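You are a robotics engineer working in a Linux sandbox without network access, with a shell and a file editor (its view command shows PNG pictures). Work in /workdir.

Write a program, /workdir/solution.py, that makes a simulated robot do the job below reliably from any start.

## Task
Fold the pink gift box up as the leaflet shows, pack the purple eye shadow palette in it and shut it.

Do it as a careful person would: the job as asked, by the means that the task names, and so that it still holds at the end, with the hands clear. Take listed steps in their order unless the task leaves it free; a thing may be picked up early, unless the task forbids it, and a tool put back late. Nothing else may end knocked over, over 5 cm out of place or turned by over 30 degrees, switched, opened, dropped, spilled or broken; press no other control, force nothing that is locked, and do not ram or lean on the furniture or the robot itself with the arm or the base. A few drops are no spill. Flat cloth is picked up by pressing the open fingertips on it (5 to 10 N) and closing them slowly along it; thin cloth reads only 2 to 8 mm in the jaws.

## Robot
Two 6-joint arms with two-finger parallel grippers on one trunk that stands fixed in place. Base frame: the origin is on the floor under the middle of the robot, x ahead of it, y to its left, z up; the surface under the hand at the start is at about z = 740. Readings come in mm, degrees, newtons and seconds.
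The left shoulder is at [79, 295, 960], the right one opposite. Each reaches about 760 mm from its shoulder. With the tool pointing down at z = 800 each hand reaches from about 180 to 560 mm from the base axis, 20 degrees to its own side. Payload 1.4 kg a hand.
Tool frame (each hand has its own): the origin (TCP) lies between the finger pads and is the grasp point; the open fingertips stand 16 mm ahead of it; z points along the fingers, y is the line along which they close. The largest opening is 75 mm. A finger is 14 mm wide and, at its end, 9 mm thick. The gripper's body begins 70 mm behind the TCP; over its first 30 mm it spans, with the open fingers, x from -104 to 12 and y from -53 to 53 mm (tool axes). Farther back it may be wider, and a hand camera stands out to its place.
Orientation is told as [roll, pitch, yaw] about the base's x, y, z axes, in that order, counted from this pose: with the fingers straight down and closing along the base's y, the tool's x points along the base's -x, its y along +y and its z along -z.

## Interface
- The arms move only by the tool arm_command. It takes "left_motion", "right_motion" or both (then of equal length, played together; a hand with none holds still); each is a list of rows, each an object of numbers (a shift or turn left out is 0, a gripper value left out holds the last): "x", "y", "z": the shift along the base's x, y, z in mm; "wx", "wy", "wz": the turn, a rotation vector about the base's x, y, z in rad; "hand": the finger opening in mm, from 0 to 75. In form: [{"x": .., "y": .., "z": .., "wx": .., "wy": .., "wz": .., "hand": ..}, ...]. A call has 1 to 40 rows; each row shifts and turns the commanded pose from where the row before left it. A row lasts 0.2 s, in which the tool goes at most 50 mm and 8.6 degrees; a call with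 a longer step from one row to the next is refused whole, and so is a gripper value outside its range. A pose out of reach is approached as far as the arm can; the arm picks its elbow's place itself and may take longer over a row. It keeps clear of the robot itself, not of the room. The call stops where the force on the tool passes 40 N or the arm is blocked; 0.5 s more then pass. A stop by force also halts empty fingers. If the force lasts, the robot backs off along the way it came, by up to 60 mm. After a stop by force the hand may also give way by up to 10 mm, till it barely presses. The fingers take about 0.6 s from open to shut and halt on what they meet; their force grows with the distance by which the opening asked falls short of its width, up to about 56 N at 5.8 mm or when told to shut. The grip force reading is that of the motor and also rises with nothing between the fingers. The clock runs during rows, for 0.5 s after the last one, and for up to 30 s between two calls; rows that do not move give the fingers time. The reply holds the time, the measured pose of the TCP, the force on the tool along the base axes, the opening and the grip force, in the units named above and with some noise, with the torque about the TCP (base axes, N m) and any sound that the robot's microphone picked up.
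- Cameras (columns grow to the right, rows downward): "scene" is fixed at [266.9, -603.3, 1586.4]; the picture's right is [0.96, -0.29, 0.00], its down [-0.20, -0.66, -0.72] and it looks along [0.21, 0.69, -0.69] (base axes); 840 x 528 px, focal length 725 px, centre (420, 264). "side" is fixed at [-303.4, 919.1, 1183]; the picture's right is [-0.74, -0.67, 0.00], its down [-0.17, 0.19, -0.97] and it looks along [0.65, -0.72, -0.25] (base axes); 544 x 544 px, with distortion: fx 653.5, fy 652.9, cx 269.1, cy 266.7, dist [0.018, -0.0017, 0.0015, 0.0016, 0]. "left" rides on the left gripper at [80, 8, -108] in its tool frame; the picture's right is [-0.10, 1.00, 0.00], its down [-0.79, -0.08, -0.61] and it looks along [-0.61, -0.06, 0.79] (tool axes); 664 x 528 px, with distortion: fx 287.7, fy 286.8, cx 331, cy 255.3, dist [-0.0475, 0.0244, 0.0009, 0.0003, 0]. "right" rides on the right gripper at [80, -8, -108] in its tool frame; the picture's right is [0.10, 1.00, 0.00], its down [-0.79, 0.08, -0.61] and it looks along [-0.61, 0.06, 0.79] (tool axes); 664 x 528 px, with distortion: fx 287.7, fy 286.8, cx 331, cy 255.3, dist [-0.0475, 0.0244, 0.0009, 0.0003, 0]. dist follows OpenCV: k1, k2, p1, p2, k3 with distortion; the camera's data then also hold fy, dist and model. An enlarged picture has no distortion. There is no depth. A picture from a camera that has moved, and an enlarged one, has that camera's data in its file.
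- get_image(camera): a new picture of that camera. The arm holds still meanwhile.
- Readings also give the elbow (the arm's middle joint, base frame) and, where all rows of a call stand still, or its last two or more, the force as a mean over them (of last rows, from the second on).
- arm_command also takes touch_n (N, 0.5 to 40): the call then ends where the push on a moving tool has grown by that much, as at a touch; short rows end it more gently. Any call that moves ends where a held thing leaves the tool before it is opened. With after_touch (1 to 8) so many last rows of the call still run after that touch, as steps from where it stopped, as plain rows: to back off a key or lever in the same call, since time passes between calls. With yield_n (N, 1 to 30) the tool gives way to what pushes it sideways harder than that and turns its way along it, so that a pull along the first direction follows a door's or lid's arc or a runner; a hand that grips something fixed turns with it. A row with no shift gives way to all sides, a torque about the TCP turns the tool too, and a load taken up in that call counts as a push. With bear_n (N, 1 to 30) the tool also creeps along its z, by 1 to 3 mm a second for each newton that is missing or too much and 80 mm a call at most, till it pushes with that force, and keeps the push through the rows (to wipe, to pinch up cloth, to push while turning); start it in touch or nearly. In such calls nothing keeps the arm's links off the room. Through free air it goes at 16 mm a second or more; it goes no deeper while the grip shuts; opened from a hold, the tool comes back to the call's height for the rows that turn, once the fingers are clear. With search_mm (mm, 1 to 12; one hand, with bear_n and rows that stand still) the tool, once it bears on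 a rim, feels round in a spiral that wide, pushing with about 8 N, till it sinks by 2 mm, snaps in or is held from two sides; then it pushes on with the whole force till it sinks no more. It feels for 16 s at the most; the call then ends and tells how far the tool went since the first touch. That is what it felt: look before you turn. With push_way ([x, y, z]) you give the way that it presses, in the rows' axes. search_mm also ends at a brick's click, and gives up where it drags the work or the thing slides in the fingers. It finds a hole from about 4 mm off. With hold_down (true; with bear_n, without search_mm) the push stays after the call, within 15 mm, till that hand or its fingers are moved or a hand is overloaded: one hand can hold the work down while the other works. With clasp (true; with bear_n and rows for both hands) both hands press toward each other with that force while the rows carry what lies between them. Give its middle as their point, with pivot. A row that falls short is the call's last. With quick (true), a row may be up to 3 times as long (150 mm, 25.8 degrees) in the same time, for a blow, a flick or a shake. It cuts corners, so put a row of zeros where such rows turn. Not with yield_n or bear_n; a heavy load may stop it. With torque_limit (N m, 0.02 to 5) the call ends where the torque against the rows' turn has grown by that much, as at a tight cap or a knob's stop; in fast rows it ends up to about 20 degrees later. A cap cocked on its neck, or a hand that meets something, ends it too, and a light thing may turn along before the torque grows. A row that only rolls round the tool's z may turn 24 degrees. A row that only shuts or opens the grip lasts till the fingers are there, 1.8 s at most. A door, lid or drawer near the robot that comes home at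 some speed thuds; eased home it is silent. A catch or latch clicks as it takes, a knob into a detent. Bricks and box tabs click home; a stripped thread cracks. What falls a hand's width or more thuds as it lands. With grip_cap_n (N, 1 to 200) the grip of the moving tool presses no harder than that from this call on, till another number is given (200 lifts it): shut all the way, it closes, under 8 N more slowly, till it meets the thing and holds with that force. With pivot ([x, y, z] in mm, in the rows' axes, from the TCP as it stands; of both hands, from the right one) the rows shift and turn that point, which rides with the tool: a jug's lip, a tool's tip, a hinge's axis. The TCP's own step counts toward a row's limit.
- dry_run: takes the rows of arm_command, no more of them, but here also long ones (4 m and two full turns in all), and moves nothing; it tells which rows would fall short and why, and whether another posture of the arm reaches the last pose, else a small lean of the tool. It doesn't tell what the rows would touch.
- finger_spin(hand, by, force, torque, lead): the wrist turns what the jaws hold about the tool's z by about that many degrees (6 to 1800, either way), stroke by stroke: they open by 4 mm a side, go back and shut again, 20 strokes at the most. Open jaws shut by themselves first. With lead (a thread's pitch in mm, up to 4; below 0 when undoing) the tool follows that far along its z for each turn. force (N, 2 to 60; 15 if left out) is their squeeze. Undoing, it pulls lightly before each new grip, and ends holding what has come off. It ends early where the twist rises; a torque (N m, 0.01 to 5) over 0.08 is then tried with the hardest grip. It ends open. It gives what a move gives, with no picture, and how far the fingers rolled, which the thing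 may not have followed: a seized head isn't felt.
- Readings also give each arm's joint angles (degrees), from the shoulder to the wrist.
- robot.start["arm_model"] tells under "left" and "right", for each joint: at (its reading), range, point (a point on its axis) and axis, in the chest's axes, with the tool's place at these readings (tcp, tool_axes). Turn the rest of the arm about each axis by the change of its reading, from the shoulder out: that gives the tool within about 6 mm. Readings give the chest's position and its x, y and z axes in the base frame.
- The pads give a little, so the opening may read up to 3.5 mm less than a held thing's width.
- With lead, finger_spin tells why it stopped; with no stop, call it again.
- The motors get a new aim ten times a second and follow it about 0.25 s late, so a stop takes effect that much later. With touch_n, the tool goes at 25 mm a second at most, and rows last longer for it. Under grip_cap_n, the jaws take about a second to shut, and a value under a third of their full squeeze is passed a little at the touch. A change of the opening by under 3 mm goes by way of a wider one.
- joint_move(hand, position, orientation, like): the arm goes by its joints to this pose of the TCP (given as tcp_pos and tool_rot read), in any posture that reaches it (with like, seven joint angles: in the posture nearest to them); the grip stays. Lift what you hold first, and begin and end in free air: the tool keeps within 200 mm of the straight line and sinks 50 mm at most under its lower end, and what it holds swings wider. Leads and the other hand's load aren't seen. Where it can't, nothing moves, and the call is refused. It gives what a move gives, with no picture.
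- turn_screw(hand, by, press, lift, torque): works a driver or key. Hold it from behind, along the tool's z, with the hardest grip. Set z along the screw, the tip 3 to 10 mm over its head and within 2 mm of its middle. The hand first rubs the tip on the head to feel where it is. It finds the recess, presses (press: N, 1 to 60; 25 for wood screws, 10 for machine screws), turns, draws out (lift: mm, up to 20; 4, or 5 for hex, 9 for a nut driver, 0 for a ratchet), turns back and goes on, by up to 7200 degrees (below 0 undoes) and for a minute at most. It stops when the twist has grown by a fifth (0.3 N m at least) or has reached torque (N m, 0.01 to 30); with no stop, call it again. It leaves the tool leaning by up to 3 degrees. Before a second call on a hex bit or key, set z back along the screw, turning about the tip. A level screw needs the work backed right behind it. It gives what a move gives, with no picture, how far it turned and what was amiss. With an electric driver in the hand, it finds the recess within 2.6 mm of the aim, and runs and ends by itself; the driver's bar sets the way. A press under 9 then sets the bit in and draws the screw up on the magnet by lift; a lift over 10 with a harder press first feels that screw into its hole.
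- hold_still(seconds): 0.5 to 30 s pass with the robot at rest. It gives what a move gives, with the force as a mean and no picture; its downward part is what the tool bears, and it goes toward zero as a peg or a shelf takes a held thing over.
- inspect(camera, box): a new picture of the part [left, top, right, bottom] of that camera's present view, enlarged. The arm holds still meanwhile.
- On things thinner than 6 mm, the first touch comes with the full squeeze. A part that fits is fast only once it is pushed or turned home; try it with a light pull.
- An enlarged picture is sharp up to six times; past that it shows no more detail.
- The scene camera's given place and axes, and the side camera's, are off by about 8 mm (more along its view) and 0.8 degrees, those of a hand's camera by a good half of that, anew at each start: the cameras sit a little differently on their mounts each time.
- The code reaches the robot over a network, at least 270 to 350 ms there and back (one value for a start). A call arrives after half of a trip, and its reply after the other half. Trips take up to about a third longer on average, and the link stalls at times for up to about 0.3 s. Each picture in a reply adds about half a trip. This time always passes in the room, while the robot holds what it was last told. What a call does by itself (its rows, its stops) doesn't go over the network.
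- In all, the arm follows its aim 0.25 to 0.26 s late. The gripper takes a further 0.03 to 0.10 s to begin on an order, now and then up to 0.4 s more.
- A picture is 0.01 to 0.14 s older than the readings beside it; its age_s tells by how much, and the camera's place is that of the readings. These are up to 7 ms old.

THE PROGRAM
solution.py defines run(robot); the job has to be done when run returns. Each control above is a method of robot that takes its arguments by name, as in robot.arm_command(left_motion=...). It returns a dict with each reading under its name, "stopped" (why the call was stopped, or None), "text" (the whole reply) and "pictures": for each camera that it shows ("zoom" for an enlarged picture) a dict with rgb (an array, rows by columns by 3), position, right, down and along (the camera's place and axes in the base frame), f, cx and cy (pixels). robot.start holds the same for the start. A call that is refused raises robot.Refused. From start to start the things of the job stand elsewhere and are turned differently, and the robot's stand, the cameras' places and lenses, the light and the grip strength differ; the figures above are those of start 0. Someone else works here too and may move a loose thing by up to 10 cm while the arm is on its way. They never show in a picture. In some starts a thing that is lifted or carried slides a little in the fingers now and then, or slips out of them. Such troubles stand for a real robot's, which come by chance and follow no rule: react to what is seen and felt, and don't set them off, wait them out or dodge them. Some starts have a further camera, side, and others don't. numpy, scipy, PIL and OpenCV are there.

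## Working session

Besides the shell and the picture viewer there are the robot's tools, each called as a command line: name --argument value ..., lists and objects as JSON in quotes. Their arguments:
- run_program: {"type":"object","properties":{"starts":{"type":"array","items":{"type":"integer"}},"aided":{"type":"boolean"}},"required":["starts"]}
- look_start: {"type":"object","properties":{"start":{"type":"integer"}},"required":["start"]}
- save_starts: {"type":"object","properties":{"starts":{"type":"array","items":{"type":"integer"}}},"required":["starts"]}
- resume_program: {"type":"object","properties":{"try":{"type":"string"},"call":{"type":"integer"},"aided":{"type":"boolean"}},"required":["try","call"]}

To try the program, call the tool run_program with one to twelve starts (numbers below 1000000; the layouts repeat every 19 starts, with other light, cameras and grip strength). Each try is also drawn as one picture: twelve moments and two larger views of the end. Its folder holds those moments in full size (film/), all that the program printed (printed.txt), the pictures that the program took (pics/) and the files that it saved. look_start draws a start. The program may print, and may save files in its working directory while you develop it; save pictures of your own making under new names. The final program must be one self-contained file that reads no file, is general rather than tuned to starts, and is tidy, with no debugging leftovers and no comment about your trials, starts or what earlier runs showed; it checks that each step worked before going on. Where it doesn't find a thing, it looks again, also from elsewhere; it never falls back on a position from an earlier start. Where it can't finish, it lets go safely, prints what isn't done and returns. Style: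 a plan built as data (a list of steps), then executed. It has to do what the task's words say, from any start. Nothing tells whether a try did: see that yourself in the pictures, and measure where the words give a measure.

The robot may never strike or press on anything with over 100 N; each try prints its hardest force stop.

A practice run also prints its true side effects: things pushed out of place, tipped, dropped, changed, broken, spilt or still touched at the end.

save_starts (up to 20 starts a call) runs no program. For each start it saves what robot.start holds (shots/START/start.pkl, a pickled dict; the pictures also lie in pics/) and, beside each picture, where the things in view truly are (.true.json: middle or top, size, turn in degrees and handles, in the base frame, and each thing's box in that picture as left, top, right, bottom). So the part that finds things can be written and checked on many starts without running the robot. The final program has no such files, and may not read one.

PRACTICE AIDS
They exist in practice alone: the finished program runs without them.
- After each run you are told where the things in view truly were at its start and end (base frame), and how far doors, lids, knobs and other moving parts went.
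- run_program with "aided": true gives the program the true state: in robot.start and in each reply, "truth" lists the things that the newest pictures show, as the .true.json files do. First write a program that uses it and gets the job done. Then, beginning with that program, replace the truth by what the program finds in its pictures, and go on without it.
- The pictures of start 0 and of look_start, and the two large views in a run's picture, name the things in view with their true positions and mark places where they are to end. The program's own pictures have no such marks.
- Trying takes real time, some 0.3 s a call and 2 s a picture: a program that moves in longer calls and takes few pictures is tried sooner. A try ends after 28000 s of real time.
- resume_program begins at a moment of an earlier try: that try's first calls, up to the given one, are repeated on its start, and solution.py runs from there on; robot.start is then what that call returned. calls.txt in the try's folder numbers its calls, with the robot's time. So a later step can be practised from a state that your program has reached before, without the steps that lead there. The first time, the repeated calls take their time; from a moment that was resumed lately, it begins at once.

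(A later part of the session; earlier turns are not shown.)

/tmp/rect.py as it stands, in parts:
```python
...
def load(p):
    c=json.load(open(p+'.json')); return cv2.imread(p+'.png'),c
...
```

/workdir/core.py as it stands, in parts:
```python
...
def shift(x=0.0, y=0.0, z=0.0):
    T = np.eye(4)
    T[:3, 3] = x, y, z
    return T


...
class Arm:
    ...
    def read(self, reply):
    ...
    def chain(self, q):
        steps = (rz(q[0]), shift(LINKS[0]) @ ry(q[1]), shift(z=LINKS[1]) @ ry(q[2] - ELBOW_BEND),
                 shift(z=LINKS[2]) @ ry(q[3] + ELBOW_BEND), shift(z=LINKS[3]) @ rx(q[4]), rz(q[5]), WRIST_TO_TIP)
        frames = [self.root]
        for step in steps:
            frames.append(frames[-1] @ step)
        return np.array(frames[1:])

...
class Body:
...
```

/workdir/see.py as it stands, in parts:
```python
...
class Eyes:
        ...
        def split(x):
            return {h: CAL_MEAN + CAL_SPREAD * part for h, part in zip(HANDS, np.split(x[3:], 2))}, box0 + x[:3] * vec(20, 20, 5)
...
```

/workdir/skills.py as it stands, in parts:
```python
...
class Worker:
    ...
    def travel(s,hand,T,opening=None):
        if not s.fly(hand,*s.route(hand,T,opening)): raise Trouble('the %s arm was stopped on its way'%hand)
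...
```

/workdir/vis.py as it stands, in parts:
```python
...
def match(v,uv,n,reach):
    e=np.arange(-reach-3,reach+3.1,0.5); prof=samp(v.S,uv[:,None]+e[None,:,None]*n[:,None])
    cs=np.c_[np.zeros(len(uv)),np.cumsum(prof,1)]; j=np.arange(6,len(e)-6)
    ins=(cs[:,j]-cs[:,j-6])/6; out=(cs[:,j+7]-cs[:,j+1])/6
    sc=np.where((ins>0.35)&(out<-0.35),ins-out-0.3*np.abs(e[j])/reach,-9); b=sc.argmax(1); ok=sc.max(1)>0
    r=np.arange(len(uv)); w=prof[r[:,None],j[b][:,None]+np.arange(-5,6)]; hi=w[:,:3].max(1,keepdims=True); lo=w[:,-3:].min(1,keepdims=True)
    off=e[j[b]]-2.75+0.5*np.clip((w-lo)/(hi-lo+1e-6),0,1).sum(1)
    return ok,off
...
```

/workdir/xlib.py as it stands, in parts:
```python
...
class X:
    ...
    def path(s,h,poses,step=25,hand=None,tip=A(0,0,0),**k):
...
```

```bash
cd /workdir && ls -la runs/04[34]_*/looks.pkl; c(){ sed -e 's/the force on the tool passed its limit at 40 N.*/40N/' -e 's/the arm was blocked.*/blocked/' | cut -c1-170; }; sed -n '/first side/,$p' runs/044_start7/say.txt | c | grep -v "^[0-9]* move\|holder"
```

```text
-rw-r--r-- 1 agent agent 10443749 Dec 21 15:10 runs/043_start1/looks.pkl
-rw-r--r-- 1 agent agent 35508542 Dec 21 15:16 runs/043_start14/looks.pkl
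-rw-r--r-- 1 agent agent 10443729 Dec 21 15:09 runs/043_start5/looks.pkl
-rw-r--r-- 1 agent agent 31331065 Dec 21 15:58 runs/044_start0/looks.pkl
-rw-r--r-- 1 agent agent 10443749 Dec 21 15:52 runs/044_start5/looks.pkl
-rw-r--r-- 1 agent agent 10443749 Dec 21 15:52 runs/044_start6/looks.pkl
-rw-r--r-- 1 agent agent 33419780 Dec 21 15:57 runs/044_start8/looks.pkl
88 step fold the first side up
   92 shut [12.  2. -0.] tilt -2 F [ -2.  -1. -25.] w 60.6 g 12 sL=0.3
   93 roll [ 8.  3. 14.] tilt 21 F [ -2.  -1. -19.] w 56.7 g 12 sL=35.7
   LOOK 100 t=221 [334. 157. -99.] sideL=13 sideR=0
100 step fold the first side up
   104 shut [11.  1. -0.] tilt -2 F [ -2.  -1. -24.] w 62.1 g 9 sL=13.7
   105 roll [-1.  3. 18.] tilt 34 F [ -3.  -1. -18.] w 42.5 g 3 sL=80.3
   LOOK 110 t=249 [333. 156. -99.] sideL=44 sideR=0
110 step fold the first side up
   NOTE 113 ['stopped in row 9 (left hand): 40N
113 TROUBLE a move was stopped
   LOOK 118 t=268 [333. 143. -98.] sideL=44 sideR=0
118 step fold the first side up
   121 over [-22.   2.   8.] tilt 21 F [ -2.  -1. -19.] w 21.1 g 4 sL=136.4
   LOOK 128 t=302 [333. 142. -98.] sideL=81 sideR=0
   LOOK 136 t=327 [353.  95. -13.] sideR=0
   LOOK 144 t=348 [387. 102.  43.] sideR=0
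144 step fold the right side up
   148 shut [14. -5.  0.] tilt -2 F [ -2.  -1. -23.] w 58.2 g 10 sR=0.2
   149 roll [10. -6. 13.] tilt 21 F [ -2.  -1. -18.] w 54.9 g 13 sR=34.4
   LOOK 154 t=371 [388. 101.  43.] sideR=12
154 step fold the right side up
   158 shut [12. -4. -0.] tilt -2 F [ -2.  -1. -23.] w 58.1 g 11 sR=12.6
   159 roll [ 3. -5. 18.] tilt 33 F [ -4.  -1. -16.] w 43.0 g 6 sR=64.3
   LOOK 164 t=394 [377.  91.  42.] sideR=30
164 step fold the right side up
   168 shut [-6. -5.  0.] tilt -5 F [ -0.  -1. -24.] w 13.9 g 11 sR=85.0
168 TROUBLE the fingers missed the edge
   LOOK 173 t=416 [367.  77.  41.] sideR=45
   LOOK 184 t=440 [388. 105.  43.] sideR=44
184 step fold the right side up
   187 over [-22.  -3.   7.] tilt 19 F [ -2.  -1. -17.] w 21.5 g 9 sR=136.1
   LOOK 194 t=473 [387. 104.  43.] sideR=81
   LOOK 204 t=496 [343.  41.  21.] fearL=-0
204 step turn the left front ear in
   209 pinch [-81. -94.  18.] tilt 3 F [-1. -1.  1.] w 1.6 g 38 fL=1.4 sL=86.3
   210 bent [-50. -22.  20.] tilt 3 F [ 0. -0.  1.] w 1.9 g 38 fL=133.9 sL=87.8
   LOOK 217 t=547 [341.  41.  21.] fearL=79
   LOOK 228 t=570 [339.  35.  14.] fearR=-0
228 step turn the right front ear in
   234 pinch [ 79. -96.  18.] tilt -3 F [ 0.  0. -1.] w 1.2 g 52 fR=2.3 sR=86.7
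   235 bent [ 48. -23.  20.] tilt -2 F [-0. -1.  2.] w 1.2 g 51 fR=134.5 sR=88.0
   LOOK 242 t=617 [343.  35.  15.] fearR=79
   LOOK 251 t=638 [371. 100. -15.] bearL=-0
251 step turn the left back ear in
   255 pinch [-81.  95.  23.] tilt 4 F [ 0. -0. -2.] w 1.9 g 51 bearL=0.8 sL=86.5
   256 bent [-62.  13.  25.] tilt 2 F [ 1.  0. -3.] w 1.9 g 51 bearL=154.6 sL=88.5
   LOOK 263 t=688 [367. 100. -15.] bearL=92
263 step turn the right back ear in
   269 pinch [ 78. 106.  21.] tilt -4 F [ 1.  0. -2.] w 1.5 g 51 bearR=0.3 sR=85.9
   270 bent [53.  6. 23.] tilt -3 F [-0. -0. -0.] w 1.5 g 51 bearR=152.9 sR=87.0
   LOOK 277 t=733 [367. 100. -15.] bearR=91
277 step lift the inner wall
   281 shut [17.  2.  0.] tilt -2 F [ -1.   1. -21.] w 60.3 g 11 inner=0.4 top=1.0 front=-0.1
   282 roll [10.  1. 18.] tilt 27 F [ -3.   1. -17.] w 49.8 g 6 inner=26.7 top=15.9 front=0.0
   NOTE 283 ['stopped in row 1 (left hand): 40N
   LOOK 287 t=759 [382. 110. -19.] front=-0 top=2 inner=7
287 step lift the inner wall
   291 shut [18.  2.  1.] tilt -2 F [ -1.   1. -23.] w 59.4 g 10 inner=8.0 top=1.6 front=-0.1
   292 roll [13.  2. 16.] tilt 26 F [ -3.   1. -16.] w 46.9 g 8 inner=36.4 top=13.6 front=0.3
   LOOK 297 t=785 [397. 117. -24.] front=-0 top=2 inner=13
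   LOOK 305 t=805 [373.  99. -15.] front=0 top=2 inner=13
305 step raise the front wall
   309 up [-27.   2. 106.] tilt -56 F [-3.  0. -2.] w 54.3 g 0 inner=20.2 fL=88.5 fR=88.5 top=7.7 front=86.0
   LOOK 316 t=846 [373.  99. -15.] front=48 top=4 inner=15
   LOOK 324 t=866 [379.  41.  -7.] front=48 top=4 inner=15
324 step crease the top of the front wall
   330 pinch [25. -8. 31.] tilt -25 F [ 0. -0. -2.] w 2.6 g 51 inner=1.7 top=11.8 front=52.0
   331 bent 112 [ 48. -10.   8.] tilt 22 F [  2.   0. -14.] w 2.1 g 51 inner=2.7 top=100.6 front=22.8
   LOOK 337 t=901 [377.  41.  -7.] front=36 top=58 inner=8
337 step roll the inner wall over the ears
   344 curl [-8. -0. 40.] tilt -52 F [-6. -0. -2.] w 40.5 g 2 inner=12.3 fL=100.3 fR=98.4 sL=76.3 sR=77.5 top=58.8 front=84.7
   345 curl [-15.   0.  40.] tilt -17 F [  0.  -0. -13.] w 33.6 g 1 inner=22.7 fL=112.2 fR=109.8 sL=85.4 sR=85.3 top=68.1 front=91.5
   348 curl [-7. -1.  1.] tilt 0 F [ 0. -0. -4.] w 29.9 g 1 inner=64.9 fL=89.4 fR=89.4 sL=88.9 sR=88.9 top=87.8 front=87.9
   NOTE 351 ['heard: click, click']
   354 clinch [-6.  2.  8.] tilt -0 F [ 0. -0.  0.] w 13.0 g 0 inner=96.4 top=82.6 front=89.4
   LOOK 360 t=957 [379.  42.  -7.] front=89 top=83 inner=96
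360 step press the front wall home
   363 press [-8.  1. 45.] tilt -0 F [  1.  -0. -24.] w 0.1 g 40 inner=88.7 top=90.4 front=89.5
   LOOK 368 t=977 [379.  42.  -7.] front=89 top=91 inner=88
368 step crease the left wing
   NOTE 371 ['stopped in row 4 (left hand): 40N
   372 shut [3. 1. 0.] tilt -2 F [ -3.   1. -25.] w 61.8 g 14 wingL=0.9
   373 roll [ 3. -1. 11.] tilt 17 F [ -2.   0. -21.] w 58.4 g 10 wingL=36.7
   LOOK 378 t=1010 [377.  43.  -7.] wingL=13
378 step crease the left wing
   382 shut [5. 2. 0.] tilt -2 F [ -3.   0. -23.] w 58.9 g 10 wingL=14.0
   383 roll [-7. -0. 15.] tilt 34 F [ -3.   0. -17.] w 31.0 g 0 wingL=104.0
   LOOK 388 t=1041 [376.  43.  -7.] wingL=56
388 step crease the left wing
   391 over [-29.  -2.   6.] tilt 21 F [ -2.   1. -20.] w 18.3 g 0 wingL=161.9
   LOOK 398 t=1072 [375.  43.  -7.] wingL=97
398 step crease the right wing
   402 shut [10. -4. -1.] tilt -1 F [ -1.  -0. -22.] w 51.4 g 10 wingR=2.1
402 TROUBLE the fingers missed the edge
   LOOK 407 t=1091 [366.  40.  -5.] wingR=-0
407 step crease the right wing
   411 shut [10. -4. -1.] tilt -1 F [ -1.  -1. -22.] w 52.4 g 9 wingR=2.2
411 TROUBLE the fingers missed the edge
   NOTE 412 ['stopped in row 2 (left hand): 40N
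   LOOK 416 t=1108 [359.  39.  -4.] wingR=0
   LOOK 424 t=1128 [379.  40.  -7.] wingR=0
424 step crease the right wing
   428 shut [13. -4. -1.] tilt -1 F [ -1.  -0. -23.] w 51.3 g 10 wingR=2.4
428 TROUBLE the fingers missed the edge
   LOOK 433 t=1148 [366.  40.  -6.] wingR=0
433 step crease the right wing
   437 shut [14. -5. -0.] tilt -1 F [ -1.  -0. -23.] w 48.9 g 11 wingR=2.1
437 TROUBLE the fingers missed the edge
   LOOK 442 t=1167 [357.  40.  -6.] wingR=-0
   LOOK 452 t=1190 [380.  40.  -7.] wingR=-0
452 step crease the right wing
   456 shut [16. -5.  1.] tilt -0 F [ -1.  -0. -24.] w 41.9 g 12 wingR=2.6
456 TROUBLE the fingers missed the edge
   LOOK 461 t=1209 [374.  37.  -6.] wingR=-0
461 step crease the right wing
   465 shut [12. -5. -0.] tilt -1 F [ -1.  -0. -24.] w 56.3 g 10 wingR=1.3
   466 roll [ 4. -5.  9.] tilt 18 F [ -1.  -0. -19.] w 42.2 g 0 wingR=11.4
   LOOK 471 t=1231 [374.  37.  -6.] wingR=11
471 step crease the right wing
   475 shut [13. -6. -0.] tilt -1 F [ -1.  -0. -23.] w 54.9 g 11 wingR=13.4
   NOTE 476 ['stopped in row 14 (left hand): blocked
   476 roll [-2. -6. 18.] tilt 34 F [0. 0. 0.] w 18.6 g 13 wingR=70.4
   LOOK 481 t=1254 [360.  36.  -5.] wingR=49
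   LOOK 490 t=1275 [379.  39.  -7.] wingR=49
490 step crease the right wing
   493 over [-30.  -2.   6.] tilt 21 F [ -2.  -1. -16.] w 18.8 g 0 wingR=161.0
   LOOK 500 t=1306 [378.  39.  -7.] wingR=96
500 step crease the flap
   504 shut [ 4.  1. -0.] tilt -2 F [ -2.  -1. -24.] w 62.6 g 11 flap=0.9
   505 roll [ 0.  2. 10.] tilt 16 F [ -1.  -1. -20.] w 59.1 g 14 flap=35.0
   LOOK 510 t=1331 [379.  41.  -7.] flap=12
510 step crease the flap
   514 shut [ 3. -1. -1.] tilt -2 F [ -2.  -1. -24.] w 62.3 g 11 flap=12.3
   515 roll [-13.   1.  14.] tilt 32 F [ -3.  -1. -16.] w 36.7 g 0 flap=99.6
   LOOK 520 t=1362 [378.  42.  -7.] flap=49
520 step crease the flap
   523 over [-25.   2.   9.] tilt 19 F [ -1.  -1. -18.] w 37.4 g 1 flap=111.9
   LOOK 530 t=1396 [379.  43.  -7.] flap=66
530 step raise the back wall
   532 pinch [151.  -0.  12.] tilt -25 F [-0.  0. -1.] w 1.2 g 51 back=-0.0 lid=-0.0 flap=65.3 bearL=90.2 bearR=89.3
   535 up 55 [ 77.   2. 131.] tilt 21 F [-1. -0.  2.] w 1.2 g 51 back=47.5 lid=11.0 flap=52.3 bearL=90.2 bearR=89.3
   538 free [124.   1. 119.] tilt 4 F [ 0. -0.  2.] w 39.4 g 0 back=21.2 lid=0.5 flap=60.3 bearL=90.2 bearR=89.3
   LOOK 542 t=1434 [379.  43.  -6.] back=21 lid=0 flap=60
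542 step stand the back wall up
   546 upright [ -3.   1. 109.] tilt -45 F [-3.  0. -2.] w 0.3 g 39 back=89.5 lid=7.9 flap=60.3 bearL=90.2 bearR=89.5
   549 free [121.   1. 102.] tilt -45 F [0. 0. 0.] w 0.3 g 40 back=47.0 lid=0.9 flap=60.3 bearL=90.2 bearR=89.5
   LOOK 553 t=1479 [380.  42.  -6.] back=47 lid=1 flap=60
553 step pack the palette
   558 grip [1. 1. 0.] tilt 0 F [ 0. -0. -1.] w 53.3 g 24 
   LOOK 567 t=1516 [380.  42.  -6.] 
567 step shut the lid
574 lower [ 3. -3.] [4. 1.] [-2.9 -6. ] [ -0.1 -14.9] 90.6 66.1 60.3 [1. 1.]
   579 before [-127.   -2.   80.] tilt 28 F [ 0. -0. -1.] w 0.0 g 36 back=90.6 lid=66.6 flap=60.3 wingL=96.1 wingR=95.9
580 tuck [ 2. -4.] [-5.  3.] [-6.  -3.7] [10.3 -6.2] 90.4 71.9 79.4 [1. 1.]
581 sink [9. 2.] [ 0. 13.] [ -7.6 -11.1] [11.6 -7.1] 85.2 78.3 71.0 [2. 0.]
582 in [ 4. -2.] [3. 1.] [-2.5 -9.4] [-1.   1.3] 90.6 81.9 50.0 [2. 0.]
583 home [4. 1.] [3. 1.] [ -0.7 -15.3] [-1.   1.4] 90.5 87.9 1.4 [2. 0.]
   584 held [-41.  -0.  46.] tilt 0 F [ -1.  -0. -15.] w 39.9 g 0 back=90.6 lid=87.8 flap=0.9 wingL=96.0 wingR=95.6
   586 free [-43.  -0.  90.] tilt 0 F [-0.  0.  1.] w 40.0 g 0 back=87.7 lid=75.8 flap=26.4 wingL=96.0 wingR=95.6
   LOOK 590 t=1583 [380.  42.  -4.] back=51 lid=51 flap=28
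```

```bash
cd /workdir && python3 - <<'E'
import pickle
for n,cs in((0,(229,230,231,232,233,234,235)),(3,(232,238)),(5,(73,74,75,83)),(6,(99,))):
    L=pickle.load(open('runs/044_start%d/log.pkl'%n,'rb'))
    for c in cs:
        r=L[c][1]
        if 'left_tcp_pos' in r: print(n,c,r['left_tcp_pos'],r['left_tool_rot'],r['right_tcp_pos'],r['right_tool_rot'],[l[60:330] for l in r['text'].split('\n') if 'reach' in l])
E
sed -n '/first side/,$p' runs/044_start3/say.txt | grep "roll\|shut\|over\|NOTE" | cut -c1-120 | head -16;  sed -n '/first side/,$p' runs/044_start8/say.txt | grep "roll\|shut\|over\|NOTE" | cut -c1-120 | head -9;  sed -n '/first side/,$p' runs/044_start0/say.txt | grep "roll\|shut\|over\|NOTE" | cut -c1-120 | head -5
```

```text
0 229 [315.4, 28.7, 817.2] [13.5, -1.1, -44.3] [323.8, -207.2, 974.9] [-2.6, -25.7, 81.7] []
0 230 [320.7, 37.3, 780.3] [13.8, -0.4, -44.1] [323.8, -207.2, 974.9] [-2.6, -25.7, 81.7] []
0 231 [260.6, 7.6, 783.9] [13.6, -1.1, -66.2] [323.8, -207.2, 974.9] [-2.6, -25.7, 81.7] []
0 232 [259.1, 7.1, 785.6] [13.6, -1.2, -66.4] [323.8, -207.2, 974.9] [-2.6, -25.7, 81.7] []
0 233 [260.6, 6.4, 781.7] [13.7, -1.1, -66.5] [323.8, -207.1, 974.9] [-2.6, -25.7, 81.7] []
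0 234 [252.0, 1.2, 821.7] [13.6, -1.3, -66.8] [323.7, -207.1, 974.9] [-2.6, -25.7, 81.7] []
0 235 [251.7, 1.5, 828.7] [13.6, -1.2, -66.7] [323.8, -207.2, 974.9] [-2.6, -25.7, 81.7] ['w 1 (row 1: the arm would meet the other arm; short by 4.0 mm and 0.0 degrees)']
3 232 [342.8, 292.1, 993.6] [-1.5, -8.5, -81.0] [258.3, 8.7, 821.7] [-4.8, 0.6, 112.0] ["ow 10 (row 10: the arm would meet the robot's body; short by 4.0 mm and 0.0 degrees)"]
3 238 [343.0, 292.1, 993.4] [-1.4, -8.5, -81.0] [258.4, 7.2, 821.5] [-4.9, 0.4, 111.9] ["ow 10 (row 10: the arm would meet the robot's body; short by 4.0 mm and 0.0 degrees)"]
5 73 [342.3, 291.1, 992.9] [0.4, -8.6, -79.2] [227.2, -192.5, 796.7] [0.2, 11.6, -9.8] []
5 74 [342.4, 291.1, 993.0] [0.4, -8.6, -79.2] [223.7, -194.1, 759.9] [0.0, 12.0, -9.7] []
5 75 [342.4, 291.3, 993.1] [0.4, -8.6, -79.2] [263.9, -185.8, 829.1] [-0.3, 10.9, -30.4] []
5 83 [342.3, 291.3, 993.0] [0.4, -8.6, -79.2] [238.3, -189.7, 842.9] [-3.1, 4.5, 149.6] ["ow 16 (row 16: the arm would meet the robot's body; short by 9.0 mm and 6.0 degrees)"]
6 99 [347.7, 293.4, 994.6] [1.2, -9.0, -79.3] [247.5, -80.3, 838.8] [-2.3, 6.5, 168.6] ["ow 16 (row 16: the arm would meet the robot's body; short by 8.0 mm and 4.0 degrees)"]
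   76 shut [16. -2.  1.] tilt -1 F [ -2.   0. -23.] w 56.5 g 14 sR=0.9
   77 roll [14. -3. 15.] tilt 24 F [ -3.  -0. -19.] w 53.0 g 11 sR=35.9
   88 shut [14. -1.  1.] tilt -2 F [ -2.   0. -23.] w 55.4 g 10 sR=14.0
   NOTE 89 ['stopped in row 12 (left hand): the arm was blocked (hand on something outside); the commanded pose is now t
   89 roll [10. -2. 22.] tilt 36 F [0. 0. 0.] w 32.6 g 0 sR=29.9
   98 shut [11.  1.  1.] tilt -2 F [ -2.   0. -23.] w 51.2 g 10 sR=31.6
   NOTE 106 ['stopped in row 11 (left hand): the force on the tool passed its limit at 40 N (the readings are from after
   NOTE 114 ['stopped in row 11 (left hand): the force on the tool passed its limit at 40 N (the readings are from after
   122 over [-18.   1.   8.] tilt 21 F [ -4.   2. -12.] w 19.9 g 5 sR=135.9
   144 shut [11.  5.  1.] tilt -2 F [ -2.  -0. -25.] w 64.4 g 12 sL=0.3
   145 roll [ 8.  4. 16.] tilt 21 F [ -1.   0. -21.] w 60.2 g 13 sL=37.4
   154 shut [9. 3. 1.] tilt -2 F [ -2.  -0. -25.] w 63.3 g 12 sL=13.6
   155 roll [ 0.  4. 19.] tilt 36 F [ -3.  -0. -19.] w 34.1 g 8 sL=56.2
   172 over [-18.   4.   8.] tilt 21 F [ -2.  -0. -20.] w 19.6 g 6 sL=134.8
   182 over [-26.   3.  10.] tilt 22 F [ -1.  -0. -22.] w 25.3 g 4 sL=140.3
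   192 over [-23.  -4.   9.] tilt 20 F [ -3.  -0. -16.] w 26.3 g 8 sR=138.0
   101 shut [11. -1. -1.] tilt -2 F [ -2.  -2. -24.] w 66.4 g 10 sL=0.4
   102 roll [ 7.  0. 13.] tilt 20 F [ -2.  -2. -18.] w 62.0 g 11 sL=36.2
   113 shut [10. -0. -1.] tilt -2 F [ -2.  -2. -24.] w 64.5 g 12 sL=13.0
   114 roll [-3. -1. 19.] tilt 35 F [ -3.  -1. -18.] w 43.1 g 4 sL=67.5
   122 over [-19.   0.   6.] tilt 21 F [ -3.  -1. -18.] w 18.6 g 4 sL=134.3
   132 over [-28.  -0.   9.] tilt 21 F [ -2.  -1. -21.] w 26.1 g 5 sL=139.5
   NOTE 148 ["left hand out of reach, approached as far as the arm can: row 10 (row 10: the arm would meet the robot's b
   NOTE 154 ["left hand out of reach, approached as far as the arm can: row 10 (row 10: the arm would meet the robot's b
   NOTE 160 ["left hand out of reach, approached as far as the arm can: row 10 (row 10: the arm would meet the robot's b
   104 shut [17.  2.  2.] tilt -1 F [ -1.   1. -22.] w 50.0 g 10 sL=1.4
   115 shut [17.  3.  1.] tilt -1 F [ -1.   1. -22.] w 58.4 g 12 sL=0.8
   116 roll [0. 3. 8.] tilt 20 F [ -1.  -0. -19.] w 27.3 g 0 sL=5.4
   127 shut [15.  3.  1.] tilt -1 F [ -1.   1. -22.] w 58.8 g 11 sL=6.1
   128 roll [ 5.  3. 19.] tilt 34 F [ -5.   0. -14.] w 43.5 g 8 sL=52.5
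```

```bash
cd /workdir
python3 - <<'E'
import pickle,re
for run in ('043_start10','044_start0','044_start3','044_start7','044_start8'):
    L=pickle.load(open('runs/%s/log.pkl'%run,'rb')); S=open('runs/%s/say.txt'%run).read().split('\n')
    for l in S:
        m=re.match(r'\s+(\d+) shut .*tilt (\S+) .* (\w+=\S+)$',l)
        if m:
            c=int(m[1]); f=lambda c:'%4.1f g%4.1f Fz%3.0f'%(L[c][1]['left_grip_width'],L[c][1]['left_grasp_force'],L[c][1]['left_ft_force'][2])
            print(run[-7:],c,'tilt',m[2],m[3].ljust(11),' | '.join(f(k) for k in(c-1,c)),'|',L[c+1][1].get('left_grip_width'))
E
```

```text
start10 73 tilt -1 sL=1.0      59.7 g 4.4 Fz 10 | 56.2 g10.4 Fz 22 | 53.0
start10 85 tilt -1 sL=14.5     60.6 g 5.8 Fz 12 | 55.1 g11.5 Fz 23 | 27.6
start10 96 tilt -5 sL=85.8     41.1 g 0.4 Fz -1 | 14.1 g14.7 Fz 28 | 35.8
start10 124 tilt -2 sR=0.8      67.1 g 5.1 Fz 12 | 63.7 g13.0 Fz 25 | 59.9
start10 134 tilt -2 sR=13.6     67.4 g 6.6 Fz 11 | 63.6 g10.3 Fz 25 | 37.7
start10 215 tilt -2 front=-0.1  61.4 g 4.7 Fz 12 | 59.1 g12.8 Fz 24 | 51.5
start10 225 tilt -2 front=-0.1  63.9 g 4.7 Fz 12 | 60.9 g11.2 Fz 24 | 48.9
start10 310 tilt -3 wingL=0.6   62.1 g 0.1 Fz -1 | 60.3 g13.8 Fz 28 | 56.8
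start10 320 tilt -2 wingL=14.2  61.7 g 8.9 Fz 14 | 61.1 g14.2 Fz 27 | 34.0
start10 372 tilt -1 wingR=1.5   61.1 g 7.8 Fz 11 | 58.9 g15.0 Fz 24 | 55.2
start10 382 tilt -1 wingR=14.7  60.6 g 5.0 Fz 11 | 57.4 g11.5 Fz 24 | 21.0
start10 401 tilt -3 wingR=87.9  30.2 g12.4 Fz 10 | 29.0 g13.6 Fz 24 | 51.0
start10 420 tilt -2 flap=1.0    67.0 g 6.6 Fz 13 | 63.5 g 9.2 Fz 25 | 59.5
start10 430 tilt -2 flap=13.5   66.7 g 5.1 Fz 13 | 64.3 g12.3 Fz 26 | 23.4
_start0 104 tilt -1 sL=1.4      52.8 g 4.4 Fz  8 | 50.0 g 9.6 Fz 21 | 71.5
_start0 115 tilt -1 sL=0.8      62.7 g 4.1 Fz  9 | 58.4 g12.3 Fz 22 | 27.3
_start0 127 tilt -1 sL=6.1      63.4 g 4.2 Fz 10 | 58.8 g10.6 Fz 22 | 43.5
_start0 137 tilt -0 sL=30.0     50.2 g 2.9 Fz  9 | 37.2 g 9.4 Fz 21 | 59.8
_start0 167 tilt -2 sR=0.9      59.8 g 5.4 Fz 10 | 55.9 g14.0 Fz 23 | 52.5
_start0 177 tilt -2 sR=13.2     63.6 g 4.4 Fz 11 | 58.9 g11.2 Fz 24 | 37.1
_start0 195 tilt -5 sR=85.5     56.9 g 4.4 Fz 10 | 17.2 g 7.8 Fz 23 | 38.9
_start3 76 tilt -1 sR=0.9      60.3 g 5.5 Fz 10 | 56.5 g13.9 Fz 23 | 53.0
_start3 88 tilt -2 sR=14.0     60.4 g 5.0 Fz  9 | 55.4 g10.3 Fz 21 | 32.6
_start3 98 tilt -2 sR=31.6     57.5 g 4.8 Fz 10 | 51.2 g10.0 Fz 22 | 73.0
_start3 144 tilt -2 sL=0.3      66.8 g 4.3 Fz 11 | 64.4 g12.1 Fz 22 | 60.2
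_start3 154 tilt -2 sL=13.6     67.1 g 5.7 Fz 10 | 63.3 g11.8 Fz 24 | 34.1
_start7 92 tilt -2 sL=0.3      62.6 g 5.8 Fz 11 | 60.6 g11.9 Fz 22 | 56.7
_start7 104 tilt -2 sL=13.7     64.2 g 4.6 Fz 10 | 62.1 g 9.1 Fz 22 | 42.5
_start7 148 tilt -2 sR=0.2      61.1 g 4.3 Fz  9 | 58.2 g 9.9 Fz 21 | 54.9
_start7 158 tilt -2 sR=12.6     62.5 g 4.3 Fz  9 | 58.1 g10.8 Fz 22 | 43.0
_start7 168 tilt -5 sR=85.0     52.8 g 4.6 Fz  9 | 13.9 g10.7 Fz 22 | 35.9
_start7 281 tilt -2 front=-0.1  62.6 g 4.7 Fz  9 | 60.3 g10.9 Fz 20 | 49.8
_start7 291 tilt -2 front=-0.1  62.0 g 4.3 Fz 10 | 59.4 g10.5 Fz 22 | 46.9
_start7 372 tilt -2 wingL=0.9   63.3 g 0.0 Fz  1 | 61.8 g14.3 Fz 24 | 58.4
_start7 382 tilt -2 wingL=14.0  61.4 g 5.8 Fz 11 | 58.9 g 9.8 Fz 24 | 31.0
_start7 402 tilt -1 wingR=2.1   57.0 g 5.2 Fz  8 | 51.4 g 9.8 Fz 21 | 72.8
_start7 411 tilt -1 wingR=2.2   55.7 g 5.1 Fz  8 | 52.4 g 9.3 Fz 20 | 42.4
_start7 428 tilt -1 wingR=2.4   56.6 g 5.6 Fz  9 | 51.3 g10.0 Fz 20 | 73.5
_start7 437 tilt -1 wingR=2.1   52.9 g 7.6 Fz 10 | 48.9 g11.0 Fz 22 | 70.6
_start7 456 tilt -0 wingR=2.6   51.5 g 0.0 Fz  6 | 41.9 g12.0 Fz 20 | 63.6
_start7 465 tilt -1 wingR=1.3   60.2 g 4.4 Fz  9 | 56.3 g 9.7 Fz 20 | 42.2
_start7 475 tilt -1 wingR=13.4  61.1 g 4.5 Fz  9 | 54.9 g11.0 Fz 20 | 18.6
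_start7 504 tilt -2 flap=0.9    65.3 g 5.5 Fz 11 | 62.6 g10.8 Fz 23 | 59.1
_start7 514 tilt -2 flap=12.3   65.3 g 4.6 Fz 10 | 62.3 g11.1 Fz 23 | 36.7
_start8 101 tilt -2 sL=0.4      67.5 g 5.7 Fz 12 | 66.4 g10.1 Fz 23 | 62.0
_start8 113 tilt -2 sL=13.0     67.3 g 4.7 Fz 11 | 64.5 g11.6 Fz 22 | 43.1
_start8 190 tilt -2 sR=0.4      66.4 g 4.3 Fz  9 | 64.1 g11.5 Fz 22 | 60.0
_start8 200 tilt -2 sR=13.3     60.4 g 5.6 Fz  9 | 57.9 g11.2 Fz 22 | 41.2
```

```bash
cd /workdir && cp solution.py /tmp/sol_full.py && cat > solution.py <<'E'
import sys,re; sys.path.insert(0,'/workdir')
from dev import *
def run(robot):
    body=Body(robot); out=[]
    def dry(hand,poses):
        arm=body.arms[hand]; T=arm.chain(arm.aim_q)[6]@inv(TIP); rows=[]
        for P in poses:
            P=P@inv(TIP); d=gap(T,P); T=P
            rows.append(dict(zip(("x","y","z","wx","wy","wz"),map(float,np.r_[d[:3],np.radians(d[3:])]))))
        return robot.dry_run(**{hand+'_motion':rows})
    job=Worker(body,Eyes(body))
    job.travel('left',shift(300,450,960)@DOWN)
    for y in(-260,-190,-120,-50,20,90):
        for z in(750,820,900):
            for yaw,lean in((-20,0),(40,0),(90,0),(120,0),(150,0),(60,-30),(90,-45)):
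                R=rz(yaw)@ry(lean)@DOWN
                poses=[shift(330,-300,900)@rz(yaw/2)@DOWN]+[shift(x,y,z)@R for x in range(340,120,-8)]
                r=dry('right',poses); out.append((y,z,yaw,lean,poses,r['text']))
    print({k:str(v)[:300] for k,v in r.items() if not k.startswith(('left','right'))})
    job.travel('right',REST['right']); job.travel('left',REST['left'])
    out2=[]
    for x in(250,330,420):
        for z in(760,830):
            for yaw,lx in((-67,14),(-67,0),(-20,0),(-110,0),(-20,-30)):
                R=rx(lx)@rz(yaw)@DOWN
                poses=[shift(x,y,z)@R for y in range(100,-160,-10)]
                out2.append((x,z,yaw,lx,poses,dry('left',poses)['text']))
    pickle.dump((out,out2,body.arms['right'].q),open('probe.pkl','wb'))
E
```

```text
(no output)
```

run_program --starts '[5]' --aided true

```text
start 5: the program ran to its end; ended at 57 s after 159 calls; force stops 0; side effects: none; picture: runs/045_start5/film.png
truly, at the start (base frame, mm): pink gift box middle [384.0, 36.0, 741.0], turned 40.0 degrees; purple eye shadow palette middle [224.0, -192.0, 749.0], turned 172.0 degrees; pink gift box inside top [383.0, 37.0, 743.0], turned 40.0 degrees; pink gift box left front ear middle [360.0, -89.0, 741.0], turned to -0.0 degrees (shut 90.0, open 0.0); pink gift box left side middle [309.0, -27.0, 741.0], turned to -0.0 degrees (shut 90.0, open 0.0); pink gift box left back ear middle [259.0, 33.0, 741.0], turned to 0.0 degrees (shut 90.0, open 0.0); pink gift box left lid wing middle [219.0, 98.0, 741.0], turned to 0.0 degrees (shut 90.0, open 0.0); pink gift box back wall middle [334.0, 96.0, 741.0], turned to -0.0 degrees (shut 90.0, open 0.0); pink gift box lid middle [288.0, 152.0, 741.0], turned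 to -0.0 degrees (shut 90.0, open 0.0); pink gift box front wall middle [434.0, -24.0, 741.0], turned to -0.0 degrees (shut 90.0, open 0.0); pink gift box wall top middle [450.0, -44.0, 741.0], turned to -0.0 degrees (shut 90.0, open 0.0); pink gift box inner wall middle [466.0, -62.0, 741.0], turned to 0.0 degrees (shut 90.0, open 0.0); pink gift box lid flap middle [244.0, 205.0, 741.0], turned to 0.0 degrees (shut 90.0, open 0.0); pink gift box right back ear middle [410.0, 158.0, 741.0], turned to 0.0 degrees (shut 90.0, open 0.0); pink gift box right lid wing middle [353.0, 210.0, 741.0], turned to 0.0 degrees (shut 90.0, open 0.0); pink gift box right side middle [460.0, 99.0, 741.0], turned to -0.0 degrees (shut 90.0, open 0.0)
truly, at the end (base frame, mm): pink gift box middle [384.0, 36.0, 741.0], turned 40.0 degrees; purple eye shadow palette middle [224.0, -192.0, 749.0], turned 172.0 degrees; pink gift box inside top [383.0, 37.0, 743.0], turned 40.0 degrees; pink gift box right lid wing middle [353.0, 210.0, 741.0], turned to 0.0 degrees (shut 90.0, open 0.0); pink gift box left front ear middle [360.0, -89.0, 741.0], turned to -0.0 degrees (shut 90.0, open 0.0); pink gift box lid flap middle [244.0, 205.0, 741.0], turned to 0.0 degrees (shut 90.0, open 0.0); pink gift box lid middle [288.0, 152.0, 741.0], turned to -0.0 degrees (shut 90.0, open 0.0); pink gift box right back ear middle [410.0, 158.0, 741.0], turned to 0.0 degrees (shut 90.0, open 0.0); pink gift box left side middle [309.0, -27.0, 741.0], turned to -0.0 degrees (shut 90.0, open 0.0); pink gift box inner wall middle [466.0, -62.0, 741.0], turned to 0.0 degrees (shut 90.0, open 0.0); folded lilac t-shirt middle [369.0, -434.0, 769.0], turned -89.0 degrees; pink gift box wall top middle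 [450.0, -44.0, 741.0], turned to -0.0 degrees (shut 90.0, open 0.0); pink gift box front wall middle [434.0, -24.0, 741.0], turned to -0.0 degrees (shut 90.0, open 0.0); pink gift box back wall middle [334.0, 96.0, 741.0], turned to -0.0 degrees (shut 90.0, open 0.0); folded lilac t-shirt middle [386.0, -429.0, 749.0], turned -91.0 degrees; pink gift box right side middle [460.0, 99.0, 741.0], turned to -0.0 degrees (shut 90.0, open 0.0)
truly, parts that move: pink gift box left front ear turns from 90 (shut) to 0 (open) degrees: -0 at the start, -0 to -0 on the way, -0 at the end; pink gift box left side turns from 90 (shut) to 0 (open) degrees: -0 at the start, -0 to -0 on the way, -0 at the end; pink gift box left back ear turns from 90 (shut) to 0 (open) degrees: 0 at the start, 0 to 0 on the way, 0 at the end; pink gift box left lid wing turns from 90 (shut) to 0 (open) degrees: 0 at the start, 0 to 0 on the way, 0 at the end; pink gift box back wall turns from 90 (shut) to 0 (open) degrees: -0 at the start, -0 to -0 on the way, -0 at the end; pink gift box lid turns from 90 (shut) to 0 (open) degrees: -0 at the start, -0 to -0 on the way, -0 at the end; pink gift box front wall turns from 90 (shut) to 0 (open) degrees: -0 at the start, -0 to -0 on the way, -0 at the end; pink gift box wall top turns from 90 (shut) to 0 (open) degrees: -0 at the start, -0 to -0 on the way, -0 at the end
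{'stopped': 'None', 'text': 'every row is in reach', 'every row is in reach': '', 'truth': "[{'name': 'pink gift box', 'centre': [384.0, 36.0, 741.0], 'size': [153.0, 113.0, 3.0], 'yaw': 40.0, 'tilt': 0, 'foot_top_z': [740.0, 743.0]}, {'name': 'purple eye shadow palette', 'centre': [224.0, -192.0, 749.0], 'size': [96.0, 54.0, 18.0], 'yaw': 172.0, 'tilt': 0, 'foot_top_z': [740.0, 758.0]}, {", 'pictures': '{}'}
```

```bash
cd /workdir && cp /tmp/sol_full.py solution.py && python3 - <<'E'
import pickle,re,collections
out,out2,q=pickle.load(open('runs/045_start5/probe.pkl','rb'))
print(collections.Counter(re.sub(r'[-\d.]+','#',o[-1])[:150] for o in out+out2).most_common(6))
print([o[-1][:500] for o in out if 'body' in o[-1]][0]); print([o[-1][:500] for o in out2 if 'other' in o[-1]][:1])
E
```

```text
[('every row is in reach', 30), ("right hand would fall short: row #, #, #, #, #, #, #, #, #, #, #, #, # (row #: the arm would meet the robot's body; short by # mm and # degrees; no cl", 24), ("right hand would fall short: row #, #, #, #, #, #, #, #, # (row #: the arm would meet the robot's body; short by # mm and # degrees; no clear posture ", 11), ("right hand would fall short: row #, #, #, #, #, #, #, #, #, #, #, #, #, # (row #: the arm would meet the robot's body; short by # mm and # degrees; no", 10), ("right hand would fall short: row #, #, #, #, #, #, #, #, #, #, # (row #: the arm would meet the robot's body; short by # mm and # degrees; no clear po", 6), ("right hand would fall short: row #, #, #, #, #, #, #, #, #, #, #, #, #, #, #, #, #, # (row #: the arm would meet the robot's body; short by # mm and #", 6)]
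right hand would fall short: row 21, 22, 23, 24, 25, 26, 27, 28, 29 (row 21: the arm would meet the robot's body; short by 9.0 mm and 0.0 degrees; no clear posture reaches the last pose from here)
['left hand would fall short: row 13, 14, 15, 16, 17, 18, 19, 20, 21, 22, 23, 24, 25, 26 (row 13: the arm would meet the other arm; short by 12.0 mm and 0.0 degrees; no clear posture reaches the last pose from here)']
```

```bash
cd /workdir && cat > /tmp/p1.py <<'E'
import sys,re; sys.path.insert(0,'/workdir')
from ghost import *
out,out2,q=pickle.load(open('runs/045_start5/probe.pkl','rb'))
def first(t):
    m=re.search(r'\(row (\d+): ([^;]*);',t); return (int(m[1]),m[2]) if m else (None,'')
D={}
for y,z,yaw,lean,poses,t in out:
    k,why=first(t); D.setdefault((z,yaw,lean),[]).append('  --' if k is None else '%4.0f'%poses[k-1][0,3]+('' if 'body' in why else '*'))
print('y',(-260,-190,-120,-50,20,90))
for z in(750,820,900):
    print(z,' | '.join('%d/%d:'%k[1:]+''.join(v) for k,v in D.items() if k[0]==z))
for x,z,yaw,lx,poses,t in out2:
    k,why=first(t); print((x,z,yaw,lx),None if k is None else (poses[k-1][1,3],why[-9:]),end='; ')
E
python3 /tmp/p1.py
```

```text
y (-260, -190, -120, -50, 20, 90)
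750 -20/0: 188 188 188 188 188 188 | 40/0: 204 204 204 204 204 204 | 90/0: 220 220 220 220 220 220 | 120/0: 260 260 260 260 260 260 | 150/0: 340* 340* 268 268 268 268 | 60/-30: 236 236 236 236 236 236 | 90/-45: 220 220 220 220 220 220
820 -20/0: 188 180 180 188 180 188 | 40/0: 196 196 196 196 196 196 | 90/0: 212 212 212 212 212 212 | 120/0: 228 228 228 228 228 228 | 150/0: 340* 340* 228 228 228 228 | 60/-30: 220 220 220 220 220 220 | 90/-45: 220 220 220 220 220 220
900 -20/0: 148 124  --  --  -- 340* | 40/0: 164 124  --  --  -- 340* | 90/0: 180  --  --  --  -- 340* | 120/0: 180  --  --  --  -- 340* | 150/0: 340* 340*  --  --  --  -- | 60/-30: 188 188 180  --  --  -- | 90/-45: 204* 164  --  --  --  --
(250, 760, -67, 14) (np.float64(-20.0), 'other arm'); (250, 760, -67, 0) (np.float64(-50.0), 'other arm'); (250, 760, -20, 0) (np.float64(-90.0), 'other arm'); (250, 760, -110, 0) (np.float64(100.0), "ot's body"); (250, 760, -20, -30) (np.float64(100.0), "ot's body"); (250, 830, -67, 14) (np.float64(10.0), 'other arm'); (250, 830, -67, 0) (np.float64(-20.0), 'other arm'); (250, 830, -20, 0) (np.float64(-60.0), 'other arm'); (250, 830, -110, 0) (np.float64(-10.0), 'other arm'); (250, 830, -20, -30) None; (330, 760, -67, 14) (np.float64(-40.0), 'other arm'); (330, 760, -67, 0) (np.float64(-80.0), 'other arm'); (330, 760, -20, 0) (np.float64(-110.0), 'other arm'); (330, 760, -110, 0) (np.float64(-70.0), 'other arm'); (330, 760, -20, -30) None; (330, 830, -67, 14) (np.float64(-10.0), 'other arm'); (330, 830, -67, 0) (np.float64(-40.0), 'other arm'); (330, 830, -20, 0) (np.float64(-80.0), 'other arm'); (330, 830, -110, 0) (np.float64(-40.0), 'other arm'); (330, 830, -20, -30) None; (420, 760, -67, 14) (np.float64(10.0), 'shoulder)'); (420, 760, -67, 0) (np.float64(-40.0), 's posture');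 (420, 760, -20, 0) (np.float64(-40.0), 's posture'); (420, 760, -110, 0) (np.float64(-70.0), 's posture'); (420, 760, -20, -30) None; (420, 830, -67, 14) (np.float64(40.0), 'shoulder)'); (420, 830, -67, 0) (np.float64(-30.0), 'shoulder)'); (420, 830, -20, 0) (np.float64(-30.0), 'shoulder)'); (420, 830, -110, 0) (np.float64(-60.0), 'shoulder)'); (420, 830, -20, -30) None; 
```

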